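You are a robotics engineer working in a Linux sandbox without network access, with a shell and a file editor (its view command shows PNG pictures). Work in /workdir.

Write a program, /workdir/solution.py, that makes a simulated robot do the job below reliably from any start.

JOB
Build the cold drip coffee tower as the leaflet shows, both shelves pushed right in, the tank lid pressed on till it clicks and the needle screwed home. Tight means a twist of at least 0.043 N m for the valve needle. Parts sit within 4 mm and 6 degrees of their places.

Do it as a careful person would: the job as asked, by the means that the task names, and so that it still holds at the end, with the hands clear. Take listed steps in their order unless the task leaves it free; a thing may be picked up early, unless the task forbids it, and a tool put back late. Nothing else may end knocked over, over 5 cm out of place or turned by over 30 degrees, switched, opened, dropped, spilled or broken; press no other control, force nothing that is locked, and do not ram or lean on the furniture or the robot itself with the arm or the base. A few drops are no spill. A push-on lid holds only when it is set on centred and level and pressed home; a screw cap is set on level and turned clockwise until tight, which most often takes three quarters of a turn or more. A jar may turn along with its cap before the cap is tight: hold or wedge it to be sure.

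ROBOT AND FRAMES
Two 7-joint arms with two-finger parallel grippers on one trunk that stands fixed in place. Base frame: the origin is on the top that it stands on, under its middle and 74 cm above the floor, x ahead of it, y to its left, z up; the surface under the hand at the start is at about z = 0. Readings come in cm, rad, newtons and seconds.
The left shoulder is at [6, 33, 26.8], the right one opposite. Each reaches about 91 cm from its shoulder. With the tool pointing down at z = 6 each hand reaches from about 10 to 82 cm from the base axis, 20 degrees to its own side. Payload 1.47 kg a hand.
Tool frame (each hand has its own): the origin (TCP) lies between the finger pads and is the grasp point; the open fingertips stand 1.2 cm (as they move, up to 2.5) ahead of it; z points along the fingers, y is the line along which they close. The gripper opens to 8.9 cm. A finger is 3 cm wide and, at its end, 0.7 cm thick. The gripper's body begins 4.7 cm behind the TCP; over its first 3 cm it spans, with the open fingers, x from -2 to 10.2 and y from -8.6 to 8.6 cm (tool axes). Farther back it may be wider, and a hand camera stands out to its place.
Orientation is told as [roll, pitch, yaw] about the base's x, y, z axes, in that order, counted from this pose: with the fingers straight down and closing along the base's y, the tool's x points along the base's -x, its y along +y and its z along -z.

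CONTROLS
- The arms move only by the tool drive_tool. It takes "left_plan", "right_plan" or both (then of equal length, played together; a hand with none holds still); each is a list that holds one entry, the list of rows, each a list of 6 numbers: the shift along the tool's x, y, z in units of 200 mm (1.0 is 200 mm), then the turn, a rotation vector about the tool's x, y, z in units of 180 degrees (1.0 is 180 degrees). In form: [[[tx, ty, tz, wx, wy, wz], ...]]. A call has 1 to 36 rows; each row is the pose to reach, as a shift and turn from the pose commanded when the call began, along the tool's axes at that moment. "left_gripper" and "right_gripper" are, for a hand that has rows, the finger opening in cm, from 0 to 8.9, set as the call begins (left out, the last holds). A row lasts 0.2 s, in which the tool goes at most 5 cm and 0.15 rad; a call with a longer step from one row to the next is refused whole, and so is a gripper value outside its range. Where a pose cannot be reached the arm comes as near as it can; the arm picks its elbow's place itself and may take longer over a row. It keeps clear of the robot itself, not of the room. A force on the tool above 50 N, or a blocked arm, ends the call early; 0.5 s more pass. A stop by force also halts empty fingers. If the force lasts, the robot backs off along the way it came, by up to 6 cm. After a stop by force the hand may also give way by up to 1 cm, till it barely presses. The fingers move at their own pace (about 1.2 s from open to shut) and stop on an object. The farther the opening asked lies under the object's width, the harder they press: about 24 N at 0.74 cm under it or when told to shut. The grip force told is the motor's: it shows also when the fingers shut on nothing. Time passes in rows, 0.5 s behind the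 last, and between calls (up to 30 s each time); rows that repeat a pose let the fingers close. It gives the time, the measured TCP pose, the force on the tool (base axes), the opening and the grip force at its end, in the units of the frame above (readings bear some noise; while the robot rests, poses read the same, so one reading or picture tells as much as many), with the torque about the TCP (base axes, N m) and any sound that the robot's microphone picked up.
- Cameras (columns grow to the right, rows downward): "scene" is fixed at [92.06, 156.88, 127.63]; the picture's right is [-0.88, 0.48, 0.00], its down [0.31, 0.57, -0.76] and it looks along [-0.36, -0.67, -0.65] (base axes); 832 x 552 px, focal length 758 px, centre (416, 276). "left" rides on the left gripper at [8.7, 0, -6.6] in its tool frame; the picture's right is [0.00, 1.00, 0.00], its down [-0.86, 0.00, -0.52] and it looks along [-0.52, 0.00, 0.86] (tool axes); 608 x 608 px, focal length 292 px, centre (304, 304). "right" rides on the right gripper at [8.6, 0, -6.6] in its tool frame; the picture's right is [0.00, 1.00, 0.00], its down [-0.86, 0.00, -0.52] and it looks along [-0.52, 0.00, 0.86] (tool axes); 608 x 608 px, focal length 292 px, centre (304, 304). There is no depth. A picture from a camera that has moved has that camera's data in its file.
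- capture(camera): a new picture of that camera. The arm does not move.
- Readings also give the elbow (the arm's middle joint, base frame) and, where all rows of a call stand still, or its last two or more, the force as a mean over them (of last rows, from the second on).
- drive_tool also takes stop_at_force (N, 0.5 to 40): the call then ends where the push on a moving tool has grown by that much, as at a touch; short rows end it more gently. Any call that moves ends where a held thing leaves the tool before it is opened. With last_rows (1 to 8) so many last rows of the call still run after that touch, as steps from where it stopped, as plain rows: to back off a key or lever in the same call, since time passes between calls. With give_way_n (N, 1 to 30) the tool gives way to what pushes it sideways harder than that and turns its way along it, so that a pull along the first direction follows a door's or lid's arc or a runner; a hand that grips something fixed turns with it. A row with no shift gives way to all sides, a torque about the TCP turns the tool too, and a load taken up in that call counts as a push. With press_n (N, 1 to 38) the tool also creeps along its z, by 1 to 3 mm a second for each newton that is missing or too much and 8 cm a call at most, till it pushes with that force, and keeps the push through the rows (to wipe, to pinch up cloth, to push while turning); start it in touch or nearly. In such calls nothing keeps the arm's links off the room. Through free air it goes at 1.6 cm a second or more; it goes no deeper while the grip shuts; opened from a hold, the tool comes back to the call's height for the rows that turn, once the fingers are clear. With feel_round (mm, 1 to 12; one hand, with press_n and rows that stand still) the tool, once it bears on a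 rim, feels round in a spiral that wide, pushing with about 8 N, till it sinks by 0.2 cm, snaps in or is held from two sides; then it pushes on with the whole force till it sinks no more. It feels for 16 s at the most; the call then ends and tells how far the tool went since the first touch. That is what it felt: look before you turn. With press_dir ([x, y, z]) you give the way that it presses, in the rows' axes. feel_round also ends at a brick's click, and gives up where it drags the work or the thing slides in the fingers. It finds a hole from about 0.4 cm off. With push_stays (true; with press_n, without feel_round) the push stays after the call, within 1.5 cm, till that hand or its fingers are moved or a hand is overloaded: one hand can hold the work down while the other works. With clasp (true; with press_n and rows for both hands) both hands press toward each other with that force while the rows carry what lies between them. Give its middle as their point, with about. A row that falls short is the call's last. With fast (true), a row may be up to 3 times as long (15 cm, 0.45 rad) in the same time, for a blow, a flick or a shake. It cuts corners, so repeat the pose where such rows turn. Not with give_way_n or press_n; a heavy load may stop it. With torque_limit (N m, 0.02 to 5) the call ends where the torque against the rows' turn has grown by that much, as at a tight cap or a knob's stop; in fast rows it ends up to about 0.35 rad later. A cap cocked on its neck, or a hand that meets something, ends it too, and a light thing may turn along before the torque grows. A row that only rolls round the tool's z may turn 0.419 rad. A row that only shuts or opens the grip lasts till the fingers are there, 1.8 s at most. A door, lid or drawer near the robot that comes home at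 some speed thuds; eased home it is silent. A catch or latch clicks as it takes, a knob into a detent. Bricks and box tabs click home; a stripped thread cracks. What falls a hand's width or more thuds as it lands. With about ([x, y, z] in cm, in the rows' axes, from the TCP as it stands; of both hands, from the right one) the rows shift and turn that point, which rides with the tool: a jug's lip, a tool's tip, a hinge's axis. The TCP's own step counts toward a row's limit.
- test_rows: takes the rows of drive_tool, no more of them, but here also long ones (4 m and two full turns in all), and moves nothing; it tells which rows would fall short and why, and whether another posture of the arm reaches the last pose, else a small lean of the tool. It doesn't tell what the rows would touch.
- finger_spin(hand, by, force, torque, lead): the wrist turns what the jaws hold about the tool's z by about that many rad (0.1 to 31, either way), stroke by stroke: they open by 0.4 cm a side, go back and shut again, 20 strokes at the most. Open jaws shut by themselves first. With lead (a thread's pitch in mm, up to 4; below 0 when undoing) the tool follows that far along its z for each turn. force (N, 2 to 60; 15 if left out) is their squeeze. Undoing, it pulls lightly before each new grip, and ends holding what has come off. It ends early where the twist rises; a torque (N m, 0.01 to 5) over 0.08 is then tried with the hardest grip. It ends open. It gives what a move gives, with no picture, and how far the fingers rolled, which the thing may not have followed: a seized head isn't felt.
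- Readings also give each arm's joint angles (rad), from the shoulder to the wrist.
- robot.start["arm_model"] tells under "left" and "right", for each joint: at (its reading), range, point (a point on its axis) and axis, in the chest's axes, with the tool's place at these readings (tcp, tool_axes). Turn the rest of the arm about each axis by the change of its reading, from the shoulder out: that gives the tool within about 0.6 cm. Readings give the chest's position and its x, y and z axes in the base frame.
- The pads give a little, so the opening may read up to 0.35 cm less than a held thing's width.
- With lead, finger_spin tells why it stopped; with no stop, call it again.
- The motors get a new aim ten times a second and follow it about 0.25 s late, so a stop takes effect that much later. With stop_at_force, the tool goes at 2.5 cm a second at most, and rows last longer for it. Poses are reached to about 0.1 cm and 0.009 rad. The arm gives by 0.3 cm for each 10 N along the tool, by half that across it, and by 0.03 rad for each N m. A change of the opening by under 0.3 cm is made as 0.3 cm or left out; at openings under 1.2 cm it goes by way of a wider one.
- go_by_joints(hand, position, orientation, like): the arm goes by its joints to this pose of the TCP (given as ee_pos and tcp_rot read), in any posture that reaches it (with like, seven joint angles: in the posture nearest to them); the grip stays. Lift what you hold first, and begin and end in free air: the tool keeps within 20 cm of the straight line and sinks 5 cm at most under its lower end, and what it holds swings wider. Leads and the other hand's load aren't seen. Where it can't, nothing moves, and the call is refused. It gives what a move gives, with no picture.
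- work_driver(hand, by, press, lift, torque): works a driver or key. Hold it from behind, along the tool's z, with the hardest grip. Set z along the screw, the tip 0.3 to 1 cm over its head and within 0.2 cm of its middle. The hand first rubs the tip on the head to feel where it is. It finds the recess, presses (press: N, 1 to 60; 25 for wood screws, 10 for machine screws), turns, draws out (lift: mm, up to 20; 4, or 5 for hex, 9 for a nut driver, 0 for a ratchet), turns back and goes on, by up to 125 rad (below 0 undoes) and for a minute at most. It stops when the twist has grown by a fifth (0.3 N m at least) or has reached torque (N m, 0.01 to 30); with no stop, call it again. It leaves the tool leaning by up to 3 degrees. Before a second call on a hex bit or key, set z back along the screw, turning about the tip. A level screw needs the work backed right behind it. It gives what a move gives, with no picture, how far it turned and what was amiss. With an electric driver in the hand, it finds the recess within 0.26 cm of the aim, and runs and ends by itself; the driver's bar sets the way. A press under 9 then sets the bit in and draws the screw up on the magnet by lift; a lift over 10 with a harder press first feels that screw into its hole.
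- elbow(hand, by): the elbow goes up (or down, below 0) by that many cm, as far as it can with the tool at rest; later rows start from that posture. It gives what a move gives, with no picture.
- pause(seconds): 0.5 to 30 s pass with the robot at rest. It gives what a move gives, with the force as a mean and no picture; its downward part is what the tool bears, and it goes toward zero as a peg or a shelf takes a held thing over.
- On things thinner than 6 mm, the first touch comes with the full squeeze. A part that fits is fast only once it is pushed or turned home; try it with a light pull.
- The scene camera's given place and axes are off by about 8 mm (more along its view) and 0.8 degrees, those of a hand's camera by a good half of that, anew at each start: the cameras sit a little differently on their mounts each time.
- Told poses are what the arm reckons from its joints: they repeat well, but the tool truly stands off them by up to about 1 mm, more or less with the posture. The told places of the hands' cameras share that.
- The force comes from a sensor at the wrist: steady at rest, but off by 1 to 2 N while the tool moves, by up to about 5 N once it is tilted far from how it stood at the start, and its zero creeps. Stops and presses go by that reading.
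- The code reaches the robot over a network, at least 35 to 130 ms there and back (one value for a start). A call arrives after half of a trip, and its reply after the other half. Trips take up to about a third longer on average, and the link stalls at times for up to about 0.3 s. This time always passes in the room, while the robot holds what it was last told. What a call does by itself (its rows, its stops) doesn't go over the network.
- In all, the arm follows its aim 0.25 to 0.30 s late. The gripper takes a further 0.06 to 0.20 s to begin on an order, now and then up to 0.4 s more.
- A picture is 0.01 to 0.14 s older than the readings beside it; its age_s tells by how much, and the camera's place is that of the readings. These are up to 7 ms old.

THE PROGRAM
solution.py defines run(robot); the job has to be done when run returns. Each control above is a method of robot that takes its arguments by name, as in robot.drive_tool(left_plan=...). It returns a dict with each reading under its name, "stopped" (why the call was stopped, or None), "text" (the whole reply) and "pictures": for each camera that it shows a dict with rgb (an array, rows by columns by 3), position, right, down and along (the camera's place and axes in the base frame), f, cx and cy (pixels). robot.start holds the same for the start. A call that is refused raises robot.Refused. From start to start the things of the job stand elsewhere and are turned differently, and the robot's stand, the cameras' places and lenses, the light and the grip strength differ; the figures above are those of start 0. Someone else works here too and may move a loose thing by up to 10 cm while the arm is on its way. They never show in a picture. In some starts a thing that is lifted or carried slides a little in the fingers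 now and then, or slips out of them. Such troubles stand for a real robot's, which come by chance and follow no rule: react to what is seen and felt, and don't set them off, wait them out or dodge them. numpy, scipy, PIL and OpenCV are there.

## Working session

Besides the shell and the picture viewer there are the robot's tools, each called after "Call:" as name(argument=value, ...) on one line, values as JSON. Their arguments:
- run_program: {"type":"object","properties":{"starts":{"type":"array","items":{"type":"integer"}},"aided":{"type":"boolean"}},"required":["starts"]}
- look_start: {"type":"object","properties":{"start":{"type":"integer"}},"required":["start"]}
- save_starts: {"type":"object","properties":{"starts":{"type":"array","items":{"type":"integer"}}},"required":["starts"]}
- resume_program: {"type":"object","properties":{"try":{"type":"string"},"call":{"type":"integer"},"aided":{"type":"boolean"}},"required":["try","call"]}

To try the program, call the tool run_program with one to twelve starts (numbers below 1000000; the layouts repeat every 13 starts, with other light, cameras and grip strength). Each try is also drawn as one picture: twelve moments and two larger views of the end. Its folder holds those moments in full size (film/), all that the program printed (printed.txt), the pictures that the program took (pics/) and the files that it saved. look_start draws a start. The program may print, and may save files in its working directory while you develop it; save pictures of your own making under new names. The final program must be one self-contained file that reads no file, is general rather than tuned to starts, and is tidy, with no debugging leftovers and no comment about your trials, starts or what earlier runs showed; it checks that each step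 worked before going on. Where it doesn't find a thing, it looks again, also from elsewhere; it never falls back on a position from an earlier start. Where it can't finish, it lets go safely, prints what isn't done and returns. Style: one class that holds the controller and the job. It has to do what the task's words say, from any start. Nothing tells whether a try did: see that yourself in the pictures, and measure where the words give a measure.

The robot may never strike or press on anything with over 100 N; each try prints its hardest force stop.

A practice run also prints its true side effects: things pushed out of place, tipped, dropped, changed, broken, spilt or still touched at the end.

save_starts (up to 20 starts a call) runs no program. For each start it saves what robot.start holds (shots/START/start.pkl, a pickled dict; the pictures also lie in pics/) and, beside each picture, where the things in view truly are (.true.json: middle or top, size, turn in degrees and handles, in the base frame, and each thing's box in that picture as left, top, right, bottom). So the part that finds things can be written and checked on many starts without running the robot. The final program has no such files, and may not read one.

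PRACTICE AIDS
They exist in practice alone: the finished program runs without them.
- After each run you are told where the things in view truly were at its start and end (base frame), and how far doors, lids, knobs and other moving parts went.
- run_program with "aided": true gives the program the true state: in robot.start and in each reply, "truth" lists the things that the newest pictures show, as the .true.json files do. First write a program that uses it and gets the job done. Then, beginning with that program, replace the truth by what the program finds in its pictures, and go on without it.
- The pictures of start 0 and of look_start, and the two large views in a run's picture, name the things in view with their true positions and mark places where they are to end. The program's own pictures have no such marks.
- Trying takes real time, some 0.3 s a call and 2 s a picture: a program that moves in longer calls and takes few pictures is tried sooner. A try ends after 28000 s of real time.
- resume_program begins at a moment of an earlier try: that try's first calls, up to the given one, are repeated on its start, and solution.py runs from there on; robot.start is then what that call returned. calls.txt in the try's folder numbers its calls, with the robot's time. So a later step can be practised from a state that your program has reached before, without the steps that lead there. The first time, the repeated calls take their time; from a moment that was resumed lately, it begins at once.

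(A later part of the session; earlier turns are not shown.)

Call:
run_program(starts=[60,61,62,63,64,67], aided=true)

```text
start 60: the program ran to its end; ended at 712 s after 346 calls; force stops 0; side effects: tower upright1 is still touched; picture: runs/050_start60/film.png
truly, at the start (base frame, cm): slate base middle [38.4, 19.3, 1.3], turned 42.0 degrees; slotted upright middle [8.7, 7.5, 12.8], turned 10.0 degrees; slotted shelf middle [44.6, -0.9, 0.5], turned -136.0 degrees; slotted upright middle [14.1, 8.4, 12.8], turned 10.0 degrees; slotted shelf middle [28.1, -10.1, 0.5], turned 118.0 degrees; coffee carafe middle [75.9, 27.0, 3.6], turned 174.0 degrees; funnel ring middle [53.3, 15.1, 0.9], turned 168.0 degrees; rubber collar middle [45.6, 47.3, 0.9], turned 12.0 degrees; brew glass middle [62.7, 17.8, 3.1], turned -140.0 degrees; coffee basket middle [63.3, 38.8, 2.0], turned 169.0 degrees; shower plate middle [72.7, 47.2, 1.2], turned 43.0 degrees; drip nozzle middle [63.3, 54.8, 1.2], turned -154.0 degrees; water tank middle [52.7, 36.8, 3.6], turned -149.0 degrees; tank lid middle [82.2, 39.4, 0.8], turned 154.0 degrees; valve needle middle [36.8, 35.4, 0.8], turned -25.0 degrees; leaflet middle [33.8, 58.3, 13.3], turned 44.0 degrees
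truly, at the end (base frame, cm): slate base middle [38.4, 19.3, 1.3], turned 42.0 degrees; slotted upright middle [8.7, 7.5, 12.8], turned 10.0 degrees; slotted shelf middle [44.6, -0.9, 0.5], turned -136.0 degrees; slotted upright middle [17.4, 9.1, 14.1], turned 11.0 degrees; slotted shelf middle [28.1, -10.1, 0.5], turned 118.0 degrees; coffee carafe middle [56.1, 47.3, 3.6], turned -36.0 degrees; funnel ring middle [53.3, 15.1, 0.9], turned 168.0 degrees; rubber collar middle [45.4, 40.2, 0.9], turned 22.0 degrees; brew glass middle [62.7, 17.8, 3.1], turned -140.0 degrees; coffee basket middle [60.9, 27.2, 2.0], turned 50.0 degrees; shower plate middle [79.1, 46.3, 1.2], turned 15.0 degrees; drip nozzle middle [63.3, 55.1, 1.2], turned -155.0 degrees; water tank middle [40.6, 32.2, 3.1], turned 146.0 degrees; tank lid middle [82.2, 39.4, 0.8], turned 154.0 degrees; valve needle middle [36.1, 34.2, 0.8], turned -111.0 degrees; parts block middle [14.1, 8.5, 2.3], turned 10.0 degrees
#47 LOST basket [63.27 42.24 8.60 y136.9 t57.1]
#59 RESULT basket FAILED ['180w5.3', 'no free posture reaches there', 'no free posture reaches there', 'no free posture reaches there', 'no free posture reaches there', '
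#60 !! drive_tool heard: thud
#75 LOST carafe [74.72 28.82 9.38 y-107.1 t57.2]
#110 RESULT carafe OK ['up'] [0]
#129 LOST tank [44.38 35.81 9.03 y0.0 t0.2]
#130 CALL drive_tool it slipped out of the fingers
#130 ERR tank it slipped out of the fingers
#144 LOST collar [45.57 43.10 8.17 y42.9 t57.5]
#163 RESULT collar OK ['up'] [0]
#176 LOST first upright [65.46 38.85 7.81 y90.0 t14.2]
#345 RESULT first upright FAILED ['90w6.0', 'it does not go in', 'it does not go in', 'it does not go in', 'it does not go in', 'it does not go in'] [0, 180]
#346 DONE cpu 190

start 61: the program ran to its end; ended at 889 s after 347 calls; force stops 0; side effects: none; picture: runs/050_start61/film.png
truly, at the start (base frame, cm): slate base middle [35.4, 31.8, 1.3], turned 86.0 degrees; slotted upright middle [29.9, 0.1, 12.8], turned 68.0 degrees; slotted shelf middle [51.7, 27.2, 0.5], turned -102.0 degrees; slotted upright middle [31.9, 5.2, 12.8], turned 68.0 degrees; slotted shelf middle [47.6, -2.1, 0.5], turned 94.0 degrees; coffee carafe middle [28.1, 63.1, 3.6], turned -144.0 degrees; funnel ring middle [18.0, 34.9, 0.9], turned 54.0 degrees; rubber collar middle [40.8, 51.3, 0.9], turned 116.0 degrees; brew glass middle [32.5, 51.4, 3.1], turned 6.0 degrees; coffee basket middle [16.7, 24.0, 2.0], turned 84.0 degrees; shower plate middle [51.3, 62.4, 1.2], turned 172.0 degrees; drip nozzle middle [50.2, 50.8, 1.2], turned -138.0 degrees; water tank middle [26.3, 75.0, 3.6], turned 30.0 degrees; tank lid middle [52.7, 74.3, 0.8], turned -134.0 degrees; valve needle middle [11.1, 11.0, 0.8], turned -65.0 degrees; parts block middle [31.9, 5.2, 2.3], turned 68.0 degrees
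truly, at the end (base frame, cm): slate base middle [35.4, 31.8, 1.3], turned 86.0 degrees; slotted upright middle [29.9, 0.1, 12.8], turned 68.0 degrees; slotted shelf middle [51.7, 27.2, 0.5], turned -102.0 degrees; slotted upright middle [38.8, 47.0, 1.9], turned 64.0 degrees; slotted shelf middle [47.6, -2.1, 0.5], turned 94.0 degrees; coffee carafe middle [25.0, 63.3, 3.6], turned -175.0 degrees; funnel ring middle [45.9, 14.2, 0.9], turned -81.0 degrees; rubber collar middle [40.1, 51.6, 1.2], turned 122.0 degrees; brew glass middle [38.9, 70.2, 3.1], turned -24.0 degrees; coffee basket middle [35.4, 59.7, 2.0], turned 171.0 degrees; shower plate middle [51.3, 62.4, 1.2], turned 172.0 degrees; drip nozzle middle [50.2, 50.8, 1.2], turned -137.0 degrees; water tank middle [26.3, 75.0, 3.6], turned 30.0 degrees; tank lid middle [52.7, 74.3, 0.8], turned -134.0 degrees; valve needle middle [11.1, 11.0, 0.8], turned -65.0 degrees
#49 LOST glass [33.60 53.50 9.15 y-72.9 t57.3]
#105 RESULT glass OK ['90w5.0', '90w5.0', 'up'] [0]
#118 LOST carafe [29.78 62.07 9.38 y-29.8 t57.4]
#137 RESULT carafe OK ['up'] [0]
#153 LOST basket [20.00 23.97 8.66 y-179.9 t57.3]
#225 !! drive_tool stopped in row 1 (left hand): the held thing left the tool; the commanded pose is now the measured one
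#280 RESULT basket OK ['78w4.0', '78w5.3', 'up'] [0]
#294 LOST ring [19.91 33.93 10.20 y102.8 t57.5]
#311 !! drive_tool left hand out of reach, approached as far as the arm can: row 6 (row 6: the arm would meet the robot's body; short by 0.5 cm and 0.0 rad)
#312 !! drive_tool left hand out of reach, approached as far as the arm can: row 1 (row 1: the arm would meet the robot's body; short by 1.8 cm and 0.0 rad)
#322 RESULT ring OK ['the tool fell short of its pos'] [0]
#338 LOST first upright [28.02 49.77 7.84 y-0.0 t14.1]
#347 RESULT first upright FAILED ['there is no room for the hand', 'there is no room for the hand', 'there is no room for the hand', 'there is no room for the hand', 'the
#347 DONE cpu 398

start 62: the program ran to its end; ended at 484 s after 231 calls; force stops 0; side effects: none; picture: runs/050_start62/film.png
truly, at the start (base frame, cm): slate base middle [30.2, 25.6, 1.3], turned 163.0 degrees; slotted upright middle [20.9, -2.8, 12.8], turned 71.0 degrees; slotted shelf middle [54.2, 7.5, 0.5], turned 108.0 degrees; slotted upright middle [22.7, 2.4, 12.8], turned 71.0 degrees; slotted shelf middle [39.8, -11.2, 0.5], turned -159.0 degrees; coffee carafe middle [35.9, 41.5, 3.6], turned 146.0 degrees; funnel ring middle [40.8, 6.1, 0.9], turned 56.0 degrees; rubber collar middle [56.2, 24.7, 0.9], turned -144.0 degrees; brew glass middle [25.3, 56.2, 3.1], turned 130.0 degrees; coffee basket middle [49.8, 39.8, 2.0], turned -130.0 degrees; shower plate middle [27.0, 66.9, 1.2], turned 50.0 degrees; drip nozzle middle [41.0, 52.1, 1.2], turned 157.0 degrees; water tank middle [36.3, 64.3, 3.6], turned 109.0 degrees; tank lid middle [53.2, 55.4, 0.8], turned 116.0 degrees; valve needle middle [44.1, 24.5, 0.8], turned -35.0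 degrees; parts block middle [22.7, 2.4, 2.3], turned 71.0 degrees
truly, at the end (base frame, cm): slate base middle [30.2, 25.6, 1.3], turned 163.0 degrees; slotted upright middle [20.9, -2.8, 12.8], turned 71.0 degrees; slotted shelf middle [54.2, 7.5, 0.5], turned 108.0 degrees; slotted upright middle [30.7, 13.6, 2.2], turned 73.0 degrees; slotted shelf middle [39.8, -11.2, 0.5], turned -159.0 degrees; coffee carafe middle [20.0, 61.1, 4.0], turned 91.0 degrees; funnel ring middle [40.0, 10.1, 0.9], turned 111.0 degrees; rubber collar middle [56.2, 24.7, 0.9], turned -144.0 degrees; brew glass middle [30.2, 53.7, 3.1], turned 93.0 degrees; coffee basket middle [49.8, 39.8, 2.0], turned -130.0 degrees; shower plate middle [20.3, 65.9, 1.4], turned 40.0 degrees; drip nozzle middle [41.0, 52.1, 1.2], turned 157.0 degrees; water tank middle [37.2, 64.1, 3.6], turned -32.0 degrees; tank lid middle [53.2, 55.4, 0.8], turned 116.0 degrees; valve needle middle [44.1, 24.5, 0.8], turned -35.0 degrees; parts block middle [22.7, 2.4, 2.3], turned 71.0 degrees
#45 LOST glass [25.18 58.62 9.11 y90.1 t57.1]
#115 RESULT glass OK ['90w5.0', '90w5.0', '90w5.0', 'up'] [0]
#129 LOST tank [38.02 63.14 9.36 y60.2 t57.3]
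#163 RESULT tank OK ['90w5.8', 'up'] [0]
#176 LOST carafe [37.71 42.55 9.33 y-42.7 t57.2]
#196 RESULT carafe OK ['up'] [10]
#210 !! drive_tool left hand out of reach, approached as far as the arm can: row 3 (row 3: the arm is stretched; short by 1.5 cm and 0.0 rad)
#210 ERR ring the tool fell short of its pose 
#222 LOST first upright [38.55 5.96 7.84 y120.3 t14.4]
#231 RESULT first upright FAILED ['there is no room for the hand', 'there is no room for the hand', 'there is no room for the hand', 'there is no room for the hand', 'the
#231 DONE cpu 118

start 63: the program ran to its end; ended at 1278 s after 393 calls; force stops 0; side effects: none; picture: runs/050_start63/film.png
truly, at the start (base frame, cm): slate base middle [42.7, 25.9, 1.3], turned 28.0 degrees; slotted upright middle [21.1, 6.5, 12.8], turned 53.0 degrees; slotted shelf middle [46.0, 5.6, 0.5], turned 55.0 degrees; slotted upright middle [24.5, 10.9, 12.8], turned 53.0 degrees; slotted shelf middle [32.1, -6.4, 0.5], turned -58.0 degrees; coffee carafe middle [43.5, 54.7, 3.6], turned -103.0 degrees; funnel ring middle [55.9, 17.2, 0.9], turned 85.0 degrees; rubber collar middle [64.1, 29.1, 0.9], turned -46.0 degrees; brew glass middle [34.0, 40.6, 3.1], turned -136.0 degrees; coffee basket middle [47.4, 45.0, 2.0], turned 146.0 degrees; shower plate middle [55.4, 36.5, 1.2], turned 31.0 degrees; drip nozzle middle [58.5, 47.4, 1.2], turned -81.0 degrees; water tank middle [69.7, 57.6, 3.6], turned -50.0 degrees; tank lid middle [75.6, 52.5, 0.8], turned 133.0 degrees; valve needle middle [28.0, 35.4, 0.8], turned 77.0 degrees; leaflet middle [24.4, 65.1, 13.3], turned 55.0 degrees
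truly, at the end (base frame, cm): slate base middle [42.7, 25.9, 1.3], turned 28.0 degrees; slotted upright middle [15.5, -1.1, 12.8], turned 30.0 degrees; slotted shelf middle [46.2, 5.6, 0.5], turned 55.0 degrees; slotted upright middle [30.1, -4.5, 1.6], turned -24.0 degrees; slotted shelf middle [32.1, -6.0, 0.5], turned -56.0 degrees; coffee carafe middle [39.3, 53.9, 3.6], turned 19.0 degrees; funnel ring middle [55.9, 17.2, 0.9], turned 85.0 degrees; rubber collar middle [64.1, 29.1, 0.9], turned -46.0 degrees; brew glass middle [35.8, 43.4, 3.1], turned 18.0 degrees; coffee basket middle [47.4, 45.0, 2.0], turned 146.0 degrees; shower plate middle [55.4, 36.5, 1.2], turned 31.0 degrees; drip nozzle middle [56.9, 50.3, 1.2], turned -133.0 degrees; water tank middle [53.4, 60.8, 3.6], turned -77.0 degrees; tank lid middle [75.6, 52.5, 0.8], turned 133.0 degrees; valve needle middle [28.0, 35.4, 0.8], turned 77.0 degrees
#49 LOST tank [68.69 55.78 9.26 y-73.2 t57.2]
#144 RESULT tank OK ['90w5.8', 'up'] [0]
#158 LOST carafe [44.45 56.57 9.36 y132.9 t57.3]
#177 RESULT carafe OK ['up'] [0]
#191 LOST glass [35.28 38.49 9.11 y-13.1 t57.1]
#224 RESULT glass OK ['90w5.0', 'up'] [0]
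#238 LOST nozzle [55.03 49.52 8.24 y-76.8 t57.3]
#257 RESULT nozzle OK ['up'] [0]
#270 LOST first upright [20.22 -9.29 7.84 y29.9 t14.2]
#393 RESULT first upright FAILED ['it could not be gripped', 'there is no room for the hand', 'there is no room for the hand', 'there is no room for the hand', 'there is 
#393 DONE cpu 716

start 64: the program ran to its end; ended at 832 s after 285 calls; force stops 0; side effects: tower upright1 on the floor; picture: runs/050_start64/film.png
truly, at the start (base frame, cm): slate base middle [38.3, 18.9, 1.3], turned -142.0 degrees; slotted upright middle [8.8, 9.6, 12.8], turned 13.0 degrees; slotted shelf middle [38.5, -4.4, 0.5], turned -40.0 degrees; slotted upright middle [14.1, 10.8, 12.8], turned 13.0 degrees; slotted shelf middle [18.7, -11.0, 0.5], turned 44.0 degrees; coffee carafe middle [52.2, 14.4, 3.6], turned 121.0 degrees; funnel ring middle [50.2, 3.4, 0.9], turned 147.0 degrees; rubber collar middle [66.3, 11.2, 0.9], turned -42.0 degrees; brew glass middle [51.0, 30.7, 3.1], turned 149.0 degrees; coffee basket middle [61.6, 20.8, 2.0], turned 138.0 degrees; shower plate middle [54.7, 43.7, 1.2], turned 173.0 degrees; drip nozzle middle [78.9, 34.0, 1.2], turned 44.0 degrees; water tank middle [62.4, 47.8, 3.6], turned 39.0 degrees; tank lid middle [71.6, 42.0, 0.8], turned -139.0 degrees; valve needle middle [25.0, 2.1, 0.8], turned -66.0 degrees; leaflet middle [29.4, 56.6, 13.3], turned 58.0 degrees
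truly, at the end (base frame, cm): slate base middle [38.3, 18.9, 1.3], turned -142.0 degrees; slotted upright middle [8.8, 9.6, 12.8], turned 13.0 degrees; slotted shelf middle [38.5, -4.4, 0.5], turned -40.0 degrees; slotted upright middle [87.3, -39.2, -73.4], turned -122.0 degrees; slotted shelf middle [18.7, -11.0, 0.5], turned 44.0 degrees; coffee carafe middle [46.9, 11.8, 3.6], turned 132.0 degrees; funnel ring middle [59.3, 22.4, 0.9], turned -86.0 degrees; rubber collar middle [66.3, 11.2, 0.9], turned -42.0 degrees; brew glass middle [51.0, 30.7, 3.1], turned 149.0 degrees; coffee basket middle [41.7, 39.8, 2.0], turned -44.0 degrees; shower plate middle [54.7, 43.7, 1.2], turned 173.0 degrees; drip nozzle middle [78.9, 34.0, 1.2], turned 44.0 degrees; water tank middle [45.4, 50.4, 3.6], turned -130.0 degrees; tank lid middle [71.6, 42.0, 0.8], turned -139.0 degrees; valve needle middle [25.0, 2.1, 0.8], turned -66.0 degrees
#48 LOST basket [61.50 24.18 8.68 y-180.0 t57.2]
#67 RESULT basket OK ['up'] [0]
#80 LOST tank [61.35 49.57 9.46 y120.1 t57.3]
#161 RESULT tank OK ['90w5.8', 'up'] [0]
#174 !! drive_tool left hand out of reach, approached as far as the arm can: row 3 (row 3: the arm is stretched; short by 1.0 cm and 0.0 rad)
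#174 ERR carafe the tool fell short of its pose 
#189 LOST ring [50.06 7.62 8.12 y90.3 t57.3]
#208 RESULT ring OK ['up'] [0]
#220 LOST first upright [50.29 5.32 7.75 y-90.2 t14.2]
#221 !! go_by_joints heard: thud, thud, thud
#285 RESULT first upright FAILED ['the first upright is nowhere t'] [0, 90]
#285 DONE cpu 427

start 67: the program ran to its end; ended at 1026 s after 435 calls; force stops 0; side effects: none; picture: runs/050_start67/film.png
truly, at the start (base frame, cm): slate base middle [30.6, 20.1, 1.3], turned 2.0 degrees; slotted upright middle [29.4, -2.9, 12.8], turned 110.0 degrees; slotted shelf middle [49.6, 17.3, 0.5], turned 8.0 degrees; slotted upright middle [27.6, 2.3, 12.8], turned 110.0 degrees; slotted shelf middle [51.3, -6.6, 0.5], turned 118.0 degrees; coffee carafe middle [39.0, 75.4, 3.6], turned 79.0 degrees; funnel ring middle [39.4, 47.5, 0.9], turned 169.0 degrees; rubber collar middle [51.3, 42.2, 0.9], turned 56.0 degrees; brew glass middle [47.1, 30.2, 3.1], turned 164.0 degrees; coffee basket middle [26.7, 33.0, 2.0], turned -71.0 degrees; shower plate middle [41.1, 39.5, 1.2], turned -30.0 degrees; drip nozzle middle [55.6, 30.1, 1.2], turned -18.0 degrees; water tank middle [30.2, 58.6, 3.6], turned 75.0 degrees; tank lid middle [52.7, 65.9, 0.8], turned -63.0 degrees; valve needle middle [36.5, 30.6, 0.8], turned 2.0 degrees; leaflet middle [11.0, 64.6, 13.3], turned 84.0 degrees
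truly, at the end (base frame, cm): slate base middle [30.6, 20.1, 1.3], turned 2.0 degrees; slotted upright middle [29.6, -3.7, 12.8], turned 110.0 degrees; slotted shelf middle [49.6, 17.3, 0.5], turned 8.0 degrees; slotted upright middle [11.4, -1.2, 0.6], turned -147.0 degrees; slotted shelf middle [51.3, -6.6, 0.5], turned 118.0 degrees; coffee carafe middle [41.2, 62.1, 3.6], turned -101.0 degrees; funnel ring middle [39.4, 47.5, 0.9], turned 169.0 degrees; rubber collar middle [55.2, 44.6, 0.9], turned -26.0 degrees; brew glass middle [47.1, 30.2, 3.1], turned 164.0 degrees; coffee basket middle [51.8, 54.9, 2.0], turned 5.0 degrees; shower plate middle [41.1, 39.5, 1.2], turned -30.0 degrees; drip nozzle middle [55.6, 30.1, 1.2], turned -18.0 degrees; water tank middle [30.7, 55.1, 3.6], turned 125.0 degrees; tank lid middle [52.7, 65.9, 0.8], turned -63.0 degrees; valve needle middle [36.5, 30.6, 0.8], turned 2.0 degrees
#55 LOST carafe [40.51 74.43 9.36 y-30.0 t57.3]
#96 RESULT carafe OK ['90w5.8', 'up'] [0]
#109 LOST basket [25.20 30.24 8.73 y13.0 t57.2]
#135 RESULT basket OK ['up'] [0]
#150 LOST tank [30.28 60.78 9.41 y-17.5 t57.1]
#361 RESULT tank OK ['it could not be gripped', 'it could not be gripped', '90w5.8', 'up'] [0]
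#374 LOST collar [53.57 38.58 8.15 y-13.2 t57.4]
#414 RESULT collar OK ['180w5.2', 'up'] [0]
#426 LOST first upright [14.95 -11.59 7.89 y120.0 t14.5]
#435 RESULT first upright FAILED ['no free posture reaches there', 'no free posture reaches there', 'no free posture reaches there', 'no free posture reaches there', 'no 
#435 DONE cpu 406
```

```bash
cd /workdir; ls; ls dev; wc -l dev/*.py; cat dev/build.py
```

```text
dev
dev_old1
dev_old2
dev_old3
pics
runs
shots
solution.py
start0
__pycache__
all.sh
build.py
built_046.py
cal.py
core.py
dbg.py
drop.py
ed.py
exp.py
fake.py
fallen.py
fitdev.py
full.py
job.py
k.py
layouts.pkl
lib.py
mont.py
mounts011.pkl
offline.py
ortho.py
ov.py
see.py
slip.py
st_at_needle.pkl
st_at_needle031.pkl
st_basket.pkl
st_basket_held.pkl
st_carafe.pkl
st_collar.pkl
st_collar_held.pkl
st_firstupright.pkl
st_firstupright_held.pkl
st_glass.pkl
st_glass_held.pkl
st_lid.pkl
st_lid028.pkl
st_lid_held.pkl
st_lowershelf.pkl
st_lowershelf_held.pkl
st_needle_held.pkl
st_needle_held029.pkl
st_needle_in.pkl
st_needle_in030.pkl
st_nozzle.pkl
st_nozzle_held.pkl
st_plate.pkl
st_plate023.pkl
st_plate_held.pkl
st_pressed.pkl
st_ring.pkl
st_ring_held.pkl
st_secondupright.pkl
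st_secondupright_held.pkl
st_survey.pkl
st_survey1.pkl
st_tank.pkl
st_tank_held.pkl
st_uppershelf.pkl
st_uppershelf_held.pkl
surv.py
tip.py
    36 dev/build.py
  1602 dev/built_046.py
    26 dev/cal.py
   435 dev/core.py
    73 dev/dbg.py
    27 dev/drop.py
     7 dev/ed.py
    73 dev/exp.py
    76 dev/fake.py
    21 dev/fallen.py
    78 dev/fitdev.py
     5 dev/full.py
   810 dev/job.py
    10 dev/k.py
   105 dev/lib.py
    14 dev/mont.py
    36 dev/offline.py
    11 dev/ortho.py
    47 dev/ov.py
   417 dev/see.py
    20 dev/slip.py
    26 dev/surv.py
    38 dev/tip.py
  3993 total
"""Merges core.py, see.py and job.py into one self-contained solution."""
import ast,re,sys
HEAD='''"""Builds the cold drip coffee tower.

Lengths are in cm. Each part is modelled as a stack of slabs; it is found by its colour and measured by
fitting the model's edges to the pictures of the hand's camera. One arm does the building, along ways that
are planned round the things found, and each step is checked by sight or touch before the next.
"""
from contextlib import suppress
from functools import lru_cache

import cv2
import numpy as np
from scipy.spatial import ConvexHull
from scipy.spatial.transform import Rotation
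'''
consts,funcs,inits,methods=[],[],[],[]
for fn in ('core','see','job'):
    src=open(f'/workdir/dev/{fn}.py').read(); lines=src.split('\n'); drop=set()
    for n in ast.walk(ast.parse(src)):
        if isinstance(n,ast.Expr) and isinstance(n.value,ast.Call) and getattr(n.value.func,'attr','')=='note': drop|=set(range(n.lineno-1,n.end_lineno))
        if isinstance(n,ast.FunctionDef) and n.name=='note': drop|=set(range(n.lineno-1,n.end_lineno+1))
        if isinstance(n,(ast.Import,ast.ImportFrom)): drop|=set(range(n.lineno-1,n.end_lineno))
    src='\n'.join(l for i,l in enumerate(lines) if i not in drop)
    top,cls=re.split(r'^class (?:Core|See|Job)\b.*\n',src,flags=re.M)
    funcs.append(top.strip('\n'))
    m=re.match(r'    def __init__\(self, robot\):\n(.*?)\n\n(.*)',cls,flags=re.S)
    inits+=[l for l in m.group(1).split('\n') if 'super()' not in l]
    methods.append(m.group(2).strip('\n'))
titles=['geometry and the robot','the shapes of things, and how they look','how the parts are gripped and where they belong']
out=HEAD+'\n'+'\n\n\n'.join(f'# ---- {t} ----\n\n{f}' for t,f in zip(titles,funcs))
out+='\n\n\nclass TowerBuilder:\n    """Drives the robot through the whole job."""\n\n    def __init__(self, robot):\n'+'\n'.join(inits)+'\n\n'+'\n\n'.join(methods)
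out+='\n\n\ndef run(robot):\n    TowerBuilder(robot).work()\n'
compile(out,'solution.py','exec')
open(sys.argv[1] if len(sys.argv)>1 else '/workdir/solution.py','w').write(out)
print(len(out.split('\n')),'lines; longest',max(map(len,out.split('\n'))))
```

```bash
cd /workdir; cat dev/core.py
```

```text
import numpy as np
from scipy.spatial import ConvexHull
from scipy.spatial.transform import Rotation

UP = np.array([0.0, 0.0, 1.0])
TOOL_DOWN = np.diag([-1.0, 1.0, -1.0])
HANDS = ("left", "right")
FULL_OPEN = 8.9
TURNS = np.arange(12) * np.pi / 6
JOINT_BOUNDS = np.array([(-3.0, -1.2, -2.0, 0.3, -3.2, -1.7, -3.2), (3.0, 1.9, 2.0, 3.2, 3.2, 3.0, 3.2)])

MAST = np.array([(0, 0, 3, 6.0), (0, 0, 10, 5.0), (-9, 0, 11, 3.5)]
                + [(-1 - 19 * t, 0, 12 + 76 * t, 3.0) for t in np.linspace(0, 1.2, 20)])


def unit(v):
    v = np.asarray(v, float)
    return v / np.linalg.norm(v, axis=-1, keepdims=True)


def heading(angle):
    return np.array([np.cos(angle), np.sin(angle), 0.0])


def frame(position=(0, 0, 0), rotation=np.eye(3)):
    pose = np.eye(4)
    pose[:3, :3], pose[:3, 3] = rotation, position
    return pose


def spin(axis, angle):
    return Rotation.from_euler(axis, angle).as_matrix()


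def standing(position, yaw=0.0):
    return frame(position, spin("z", yaw))


def tool_pose(position, yaw, lean=0.0):
    """Fingers down, the camera toward yaw + pi; a positive lean lifts the camera's side."""
    return frame(position, spin("z", yaw) @ spin("y", lean) @ TOOL_DOWN)


def shifted(pose, offset):
    return frame(offset) @ pose


def apply(pose, points):
    return np.asarray(points, float) @ pose[:3, :3].T + pose[:3, 3]


def yaw_of(pose):
    return np.arctan2(pose[1, 0], pose[0, 0])


def tip_length(opening):
    """How far the fingertips stand ahead of the TCP."""
    return np.sqrt(5.5 ** 2 - (opening / 2 - 0.9) ** 2) - 3.0


def hand_balls(opening):
    """Spheres (x, y, z, radius) that cover the hand, in the tool frame."""
    half, tip = opening / 2, tip_length(opening)
    side = [(x, half + 0.45, tip - 0.6, 0.6) for x in (-0.95, 0, 0.95)]
    side += [(x, half + 0.75, tip - z, 0.85) for x in (-0.7, 0.7) for z in (1.8, 3.2, 4.6)]
    side += [(0, half + 2.5, tip - 6, 1.2), (0, 4.5 + 0.72 * half, -4.7 - 0.4 * half, 1.2),
             (0, 3, -6.8, 2.5), (0, 2.1, -10, 3.1)]
    middle = [(0, 0, -6.8, 2.5), (0, 0, -13.5, 4.4), (9.1, 0, -7.7, 2.0),
              (6.6, 0, -9.6, 0.9), (4.9, 0, -10.7, 0.9), (-4.2, 0.7, -9.4, 1.5), (-4.2, -0.7, -9.4, 1.5), (-4.2, 0, -11.2, 1.9)]
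    return np.array(side + [(x, -y, z, r) for x, y, z, r in side] + middle)


def solid(pose, centre, half, radius=0.0):
    """A box with half sizes `half`, widened by `radius` in its x-y plane."""
    return np.r_[apply(pose, centre), np.linalg.inv(pose[:3, :3]).T.ravel(), half, radius]


def distance_to(solids, points):
    """Signed distance from each point to the nearest solid."""
    points = np.asarray(points)
    nearest = np.full(points.shape[:-1], 1e3)
    for s in solids:
        d = np.abs((points - s[:3]) @ s[3:12].reshape(3, 3)) - s[12:15]
        flat = (np.hypot(np.maximum(d[..., 0], 0), np.maximum(d[..., 1], 0))
                + np.minimum(np.maximum(d[..., 0], d[..., 1]), 0) - s[15])
        nearest = np.minimum(nearest, np.hypot(np.maximum(flat, 0), np.maximum(d[..., 2], 0))
                             + np.minimum(np.maximum(flat, d[..., 2]), 0))
    return nearest


def ball_gap(a, b):
    """Least gap between two sets of spheres, for each posture."""
    d = np.linalg.norm(a[..., :, None, :3] - b[..., None, :, :3], axis=-1)
    return (d - a[..., :, None, 3] - b[..., None, :, 3]).min(axis=(-1, -2))


class OutOfReach(RuntimeError):
    """The hand cannot get to where it is wanted."""


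class Core:
    def __init__(self, robot):
        self.robot = robot
        self.state = dict(robot.start)
        self.rng = np.random.default_rng(0)
        self.chains = {hand: self.read_chain(hand) for hand in HANDS}
        self.aims = {hand: self.measured(hand) for hand in HANDS}
        self.hand = "left"
        self.things = {}
        self.astray = {}
        self.held = None
        self.load = np.zeros((0, 4))
        self.room = self.leeway = None
        self.shunned = []
        self.sounds = ""

    # ---- readings ----

    def call(self, control, **arguments):
        reply = getattr(self.robot, control)(**arguments)
        self.state.update(reply)
        self.sounds += str(reply.get("heard") or "")
        if reply.get("stopped"):
            self.aims[self.hand] = self.measured()
            if self.held and "left the tool" in reply["stopped"]:
                self.lose()
        return reply

    def lose(self):
        """Notes that the held thing is gone, and where to look for it."""
        self.astray[self.held] = self.measured()[:3, 3] * [1, 1, 0]
        self.held, self.load = None, np.zeros((0, 4))
        raise RuntimeError("it slipped out of the fingers")

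    def reading(self, name, hand=None):
        return np.array(self.state[f"{hand or self.hand}_{name}"], float)

    def measured(self, hand=None):
        turn = Rotation.from_euler("xyz", self.reading("tcp_rot", hand)).as_matrix()
        return frame(self.reading("ee_pos", hand), turn @ TOOL_DOWN)

    @property
    def aim(self):
        return self.aims[self.hand]

    # ---- kinematics ----

    def read_chain(self, hand):
        model = self.state["arm_model"][hand]
        chest = frame(self.state["chest position"], np.transpose(self.state["chest axes"]))
        axes = unit(model["axis"]) @ chest[:3, :3].T
        tool = frame(model["tcp"], Rotation.from_matrix(np.transpose(model["tool_axes"])).as_matrix())
        low, high = np.clip(np.transpose(model["range"]), *JOINT_BOUNDS)
        return dict(at=np.array(model["at"]), low=low, high=high, axes=axes, tool=chest @ tool,
                    points=apply(chest, model["point"]), side=np.sign(axes[0, 2]),
                    cross=np.cross(np.eye(3), axes[:, None]))

    def forward(self, q, hand=None):
        """Tool poses, joint points and joint axes for an array of postures."""
        chain = self.chains[hand or self.hand]
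        change = (np.atleast_2d(q) - chain["at"])[..., None, None]
        cross = chain["cross"]
        turns = np.eye(3) + np.sin(change) * cross + (1 - np.cos(change)) * (cross @ cross)
        pose = np.tile(np.eye(4), (len(turns), 1, 1))
        points, axes = np.zeros((2, len(turns), 7, 3))
        for j in range(7):
            points[:, j] = pose[:, :3, :3] @ chain["points"][j] + pose[:, :3, 3]
            axes[:, j] = pose[:, :3, :3] @ chain["axes"][j]
            pose[:, :3, :3] = pose[:, :3, :3] @ turns[:, j]
            pose[:, :3, 3] = points[:, j] - pose[:, :3, :3] @ chain["points"][j]
        return pose @ chain["tool"], points, axes

    def inverse(self, goals, q, rounds):
        """Moves each posture by least joint motion to its goal; tells which got there."""
        chain = self.chains[self.hand]
        q = np.array(q, float)
        for _ in range(rounds):
            poses, points, axes = self.forward(q)
            turn = Rotation.from_matrix(goals[:, :3, :3] @ poses[:, :3, :3].transpose(0, 2, 1))
            error = np.c_[(goals[:, :3, 3] - poses[:, :3, 3]) / 25, turn.as_rotvec()]
            levers = np.cross(axes, poses[:, None, :3, 3] - points) / 25
            jacobian = np.concatenate([levers, axes], axis=2)
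            normal = jacobian.transpose(0, 2, 1) @ jacobian + 1e-3 * np.eye(6)
            step = (jacobian @ np.linalg.solve(normal, error[..., None]))[..., 0]
            q += step / np.maximum(1, np.abs(step).max(axis=1, keepdims=True) / 0.4)
            q[:, 4::2] = (q[:, 4::2] + np.pi) % (2 * np.pi) - np.pi
            q[:, :4] = np.clip(q[:, :4], chain["low"][:4], chain["high"][:4])
        inside = np.all((q > chain["low"] + 0.07) & (q < chain["high"] - 0.07), axis=1)
        return q, inside & (np.linalg.norm(error, axis=1) < 4e-3)

    def arm_balls(self, q, hand=None):
        """Tool poses, and spheres over the arm: seven up to the upper arm, the elbow, the rest."""
        poses, p, a = self.forward(q, hand)
        side = self.chains[hand or self.hand]["side"]
        shoulder, upper, elbow, wrist = p[:, 0], p[:, 2] - p[:, 0], p[:, 3], p[:, 4]
        fore, back = -side * a[:, 4], -poses[:, :3, 2]
        balls = [(shoulder - 22 * UP, 5.8), (shoulder - 15 * UP, 5.2), (shoulder - 8 * UP, 5.2),
                 (shoulder, 5.4), (shoulder + 7.5 * side * a[:, 1], 5.4),
                 (shoulder + 0.27 * upper + 6 * side * a[:, 1], 5.4),
                 (shoulder + 0.5 * upper + side * a[:, 1], 5.4), (shoulder + 0.75 * upper, 5.2),
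                 (elbow, 5.4), (elbow - 6.5 * side * a[:, 3], 5.4),
                 (wrist + 28 * fore - 4 * side * a[:, 3], 5.4), (wrist + 21 * fore, 5.0),
                 (wrist + 14 * fore, 5.0), (wrist + 7 * fore - 4 * side * a[:, 5], 4.5),
                 (wrist - 5 * side * a[:, 5], 4.8), (wrist + side * a[:, 5], 4.6),
                 (poses[:, :3, 3] + 24.5 * back, 5.0), (poses[:, :3, 3] + 18.5 * back, 4.2)]
        return poses, np.stack([np.c_[c, np.full(len(c), r)] for c, r in balls], axis=1)

    # ---- keeping clear ----

    def obstacles(self, without=()):
        return [s for name, pose in self.things.items() if name not in without
                for s in self.solids_of(name, pose)]

    def carried_balls(self, poses, opening):
        local = np.vstack([hand_balls(opening), self.load])
        centres = local[:, :3] @ poses[:, :3, :3].transpose(0, 2, 1) + poses[:, None, :3, 3]
        return np.concatenate([centres, np.broadcast_to(local[:, 3:], centres.shape[:2] + (1,))], axis=2)

    def hand_gap(self, poses, opening, near=()):
        """Gap between the hand with its load and all things but those that it works on."""
        balls = self.carried_balls(poses, opening)
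        return (distance_to(self.obstacles(near), balls[..., :3]) - balls[..., 3]).min(axis=1)

    def arm_gap(self, q, opening):
        """Gap between the arm and the things, the table, the walls and the rest of the robot."""
        other = HANDS[self.hand == "left"]
        other_pose, other_arm = self.arm_balls(self.reading("joint angles", other), other)
        other_hand = hand_balls(FULL_OPEN)
        fixed = np.vstack([MAST, other_arm[0], np.c_[apply(other_pose[0], other_hand[:, :3]), other_hand[:, 3]]])
        poses, arm = self.arm_balls(q)
        outer = np.concatenate([arm[:, 12:], self.carried_balls(poses, opening)], axis=1)
        links = arm[:, 6:]
        gaps = [(distance_to(self.obstacles(), arm[:, 4:, :3]) - arm[:, 4:, 3]).min(axis=1) - 0.5,
                (links[..., 2] - links[..., 3]).min(axis=1) - 1,
                ball_gap(links, fixed) - 1, ball_gap(outer, fixed) - 1, ball_gap(outer, arm[:, :8]) - 1.4]
        gaps += [20 * np.abs(q - posture).max(axis=1) - 3 for posture in self.shunned]
        gaps += [(leeway - balls[..., :2] @ self.room[:, :2].T - self.room[:, 2]).min(axis=(1, 2))
                 for balls, leeway in ((arm[:, 7:12], 2), (outer, self.leeway))]
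        return np.min(gaps, axis=0)

    def mark_room(self):
        """The walls are not measured, so the elbows keep to the hull of places that are surely free."""
        spots = [chain["points"][0] + 11 * heading(a) for chain in self.chains.values()
                 for a in TURNS]
        spots += [s[:3] + corner * s[12:15] @ s[3:12].reshape(3, 3).T for s in self.obstacles()
                  for corner in np.array([(1, 1, 0), (1, -1, 0), (-1, 1, 0), (-1, -1, 0)])]
        spots += [self.robot.start[f"{hand}_ee_pos"] for hand in HANDS] + [(36, 38, 0), (36, -38, 0)]
        spots = np.array(spots)[:, :2]
        sides = ConvexHull(spots).equations
        # The hand may go farther out, but not on the side to which the leaflet turns its back.
        backs = [heading(yaw_of(self.things["leaflet"]) + np.pi / 2 + skew)[:2]
                 for skew in (-0.2, 0, 0.2) if "leaflet" in self.things]
        self.room = np.vstack([sides, *[(*back, -max(spots @ back)) for back in backs]])
        self.leeway = np.repeat([11, 4.5], [len(sides), len(backs)])

    def choose(self, routes, opening, near=(), costs=0.0, least=0.3):
        """Picks the best of some routes of tool poses; gives its index and first posture."""
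        routes = np.array(routes)
        gaps = self.hand_gap(routes.reshape(-1, 4, 4), opening, near).reshape(routes.shape[:2]).min(axis=1)
        costs = costs + np.maximum(0, 2.5 - gaps) ** 2
        order = [i for i in np.argsort(costs) if gaps[i] > least]
        if not order:
            raise OutOfReach("there is no room for the hand")
        index, q = np.zeros(0, int), np.zeros((0, 7))
        for attempt in range(7):
            fresh = self.rng.choice(order[:12 * (attempt + 1)], 300 - len(index))
            index, q = np.r_[index, fresh], np.r_[q, self.guesses(routes[fresh, 0])]
            q, cost = self.postures(routes[index], q, opening)
            cost += costs[index]
            ranked = np.argsort(cost)
            best = ranked[0]
            if cost[best] < (2.5, 4, 6, 12, 12, 12, 50)[attempt] + costs[order[0]]:
                return index[best], q[best]
            kept = np.tile(ranked[:15], 10)
            index, q = index[kept], q[kept] + 0.3 * self.rng.normal(size=(150, 7)) * (np.arange(150) >= 15)[:, None]
        raise OutOfReach("no free posture reaches there")

    def guesses(self, poses):
        """Random postures, some with the wrist turned over, from which to seek these poses."""
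        chain = self.chains[self.hand]
        toward = poses[:, :2, 3] - chain["points"][0, :2]
        spread = self.rng.choice([0.15, 0.5, 1.0], (len(poses), 1)) * [1, 0.5, 1.2, 0.3, 1.4, 0.5, 0]
        q = [0, 0.1, 0, 1.8, 0, 1.2, 0] + spread * self.rng.normal(size=(len(poses), 7))
        q[:, 0] += chain["side"] * np.arctan2(toward[:, 1], toward[:, 0])
        q[1::4, 4:6] = self.rng.uniform((-3, -1), (3, 0), (len(q[1::4]), 2))
        q[::10] = self.reading("joint angles")
        return q

    def postures(self, routes, guesses, opening):
        """The posture near each guess at which its route begins, and the cost of going on from there."""
        chain, now = self.chains[self.hand], self.reading("joint angles")
        first, good = self.inverse(routes[:, 0], guesses, 30)
        q, cost = first.copy(), np.where(good, 0.0, 1e4)
        for poses in routes.transpose(1, 0, 2, 3):
            alive = np.flatnonzero(cost < 1e4)
            if not len(alive):
                break
            moved, good = self.inverse(poses[alive], q[alive], 6)
            good &= np.abs(moved - q[alive]).max(axis=1) < 1.0
            gap = self.arm_gap(moved, opening)
            slack = np.minimum(moved - chain["low"], chain["high"] - moved).min(axis=1)
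            strain = (0.4 * np.maximum(0, 3.5 - gap) ** 2 + 100 * (gap < 0.8) + 8 * np.maximum(0, 0.4 - slack)
                      + 4 * np.maximum(0, 1.0 - moved[:, 3]) + 0.5 * np.abs(moved[:, [2, 4]]).sum(axis=1)
                      + 4 * np.maximum(0, 0.35 - np.abs(moved[:, 5])) + 4 * (moved[:, 5] < 0))
            cost[alive] = np.where(good, np.maximum(cost[alive], strain), 1e4)
            q[alive] = moved
        return first, cost + 0.15 * np.abs(first - now).sum(axis=1) + (8 if self.held else 2) * (first[:, 5] * now[5] < 0)

    def gaps_along(self, a, b):
        """Tool poses and gaps along the straight way between two postures."""
        q = np.linspace(a, b, int(np.abs(b - a).max() / 0.04) + 2)
        opening = float(self.reading("opening"))
        poses = self.forward(q)[0]
        balls = self.carried_balls(poses, opening)
        return q, poses, np.min([self.arm_gap(q, opening) + 1, self.hand_gap(poses, opening),
                                 (balls[..., 2] - balls[..., 3]).min(axis=1) - 5.5], axis=0)

    def find_way(self, start, goal, sway):
        """Postures with free straight ways between them, on which the tool tilts by `sway` at most."""
        ends = [min(2.5, gap - 0.2 * abs(gap)) for gap in (self.gaps_along(q, q)[2][0] for q in (start, goal))]
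        ups = self.forward([start, goal])[0][:, 2, :3]
        sway += np.arccos(min(1, ups[0] @ ups[1])) / 2

        def reach(a, b):
            """How far the straight way from a to b is free."""
            q, poses, gaps = self.gaps_along(a, b)
            need = np.min([np.full(len(q), 2.5)] + [end + 5 * np.abs(q - at).max(axis=1)
                                                   for end, at in zip(ends, (start, goal))], axis=0)
            free = (gaps >= np.where(need > 0, need, need - 1)) & ((poses[:, 2, :3] @ ups.T).max(axis=1) > np.cos(sway))
            return b if free.all() else q[max(0, free.argmin() - 2)]

        def grow(tree, target):
            way = min(tree, key=lambda w: np.abs(w[-1] - target).sum())
            new = reach(way[-1], target)
            if np.abs(new - way[-1]).max() > 0.1 or new is target:
                tree.append(way + [new])
                return tree[-1]
            return None

        if reach(start, goal) is goal:
            return [start, goal]
        trees, spread = ([[start]], [[goal]]), np.linspace(0.15, 1.1, 1200)[:, None]
        targets = start + (goal - start) * np.clip(self.rng.uniform(-0.3, 1.3, (len(spread), 1)), 0, 1)
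        poses = self.forward(targets)[0]
        level = Rotation.from_rotvec(np.cross(poses[:, :3, :3] @ unit(ups.sum(axis=0)), UP))
        poses[::2, :3, :3] = (level.as_matrix() @ poses[:, :3, :3])[::2]
        poses[:, :3, 3] += spread * (self.rng.normal(size=(len(spread), 3)) * [16, 16, 10] + 10 * UP)
        targets, good = self.inverse(poses, targets + 0.6 * spread * self.rng.normal(size=targets.shape), 12)
        for attempt, target in enumerate(targets[good & (self.arm_gap(targets, FULL_OPEN) > 1.5)]):
            mine = grow(trees[attempt % 2], target)
            theirs = mine and grow(trees[1 - attempt % 2], mine[-1])
            if theirs and theirs[-1] is mine[-1]:
                way = theirs + mine[-2::-1] if attempt % 2 else mine + theirs[-2::-1]
                short = [0]
                while short[-1] < len(way) - 1:
                    short.append(next(j for j in range(len(way) - 1, short[-1], -1)
                                      if j == short[-1] + 1 or reach(way[short[-1]], way[j]) is way[j]))
                return [way[j] for j in short]
        return None

    # ---- moving ----

    def travel(self, way):
        """Goes through some postures in legs that keep near their straight lines; tells whether it could."""
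        legs = list(zip(way, way[1:]))
        while legs:
            a, b = legs.pop(0)
            poses = self.forward(np.linspace(a, b, 15))[0]
            path = poses[:, :3, 3]
            stray = path - np.linspace(path[0], path[-1], 15)
            straight = np.linalg.norm(stray, axis=1).max() < 12 and path[:, 2].min() > path[[0, -1], 2].min() - 3
            if straight and self.take_posture(b):
                continue
            if np.abs(b - a).max() < 0.6 and straight:
                self.shunned.append(b)
                return False
            legs[:0] = [(a, (a + b) / 2), ((a + b) / 2, b)]
        return True

    def take_posture(self, q):
        """Goes to a posture by the joints; tells whether the robot found a way."""
        pose = self.forward(q)[0][0]
        angles = Rotation.from_matrix(pose[:3, :3] @ TOOL_DOWN).as_euler("xyz")
        try:
            reply = self.call("go_by_joints", hand=self.hand, position=pose[:3, 3].tolist(),
                              orientation=angles.tolist(), like=q.tolist())
        except self.robot.Refused:
            return False
        if reply["stopped"]:
            raise RuntimeError(f"the arm was stopped on its way: {reply['stopped']}")
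        self.aims[self.hand] = pose
        return True

    def go(self, routes, opening, near=(), costs=0.0, least=0.3):
        """Goes round all known things to the first pose of the best route; gives that route's index."""
        costs, self.shunned = costs + np.zeros(len(routes)), []
        for sway in (0.3, 0.5, 1.9, 1.9, 1.9):
            index, posture = self.choose(routes, opening, near, costs, least)
            now = self.reading("joint angles")
            way = self.find_way(now, posture, 1.9 if now[5] * posture[5] < 0 else sway + 0.6 * (not self.held))
            if way and self.travel(way):
                return index
            costs[index] += 3
        raise OutOfReach("no free way leads there")

    def line(self, goal, step=3.0, opening=None, hold=0, **limits):
        """Drives the tool straight to a pose; tells whether one of the limits stopped it on the way."""
        while True:
            start = self.aim
            change = np.linalg.inv(start) @ goal
            shift, turn = change[:3, 3], Rotation.from_matrix(change[:3, :3]).as_rotvec()
            count = int(max(np.linalg.norm(shift) / step, np.linalg.norm(turn) / min(0.12, step / 10))) + 1
            parts = np.minimum(np.arange(1, min(count + hold, 36) + 1) / count, 1)
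            rows = np.outer(parts, np.r_[shift / 20, turn / np.pi])
            arguments = {f"{self.hand}_plan": [rows.tolist()], **limits}
            if opening is not None:
                arguments[f"{self.hand}_gripper"] = float(opening)
            reply = self.call("drive_tool", **arguments)
            stopped, done = reply["stopped"] or "", parts[-1]
            if "left the tool" in stopped:
                continue
            if "short by" in reply["text"] or stopped and not limits:
                self.aims[self.hand] = self.measured()
                raise (RuntimeError if stopped else OutOfReach)(f"the tool fell short of its pose {stopped}")
            if stopped:
                if "on the row's line" not in stopped or not shift.any():
                    return True
                done = (np.linalg.inv(start) @ self.measured())[:3, 3] @ shift / (shift @ shift)
            self.aims[self.hand] = start @ frame(shift * done, Rotation.from_rotvec(turn * done).as_matrix())
            if stopped or done == 1:
                return bool(stopped)

    def grip(self, opening):
        self.line(self.aim, opening=opening)
        return float(self.reading("opening"))
```

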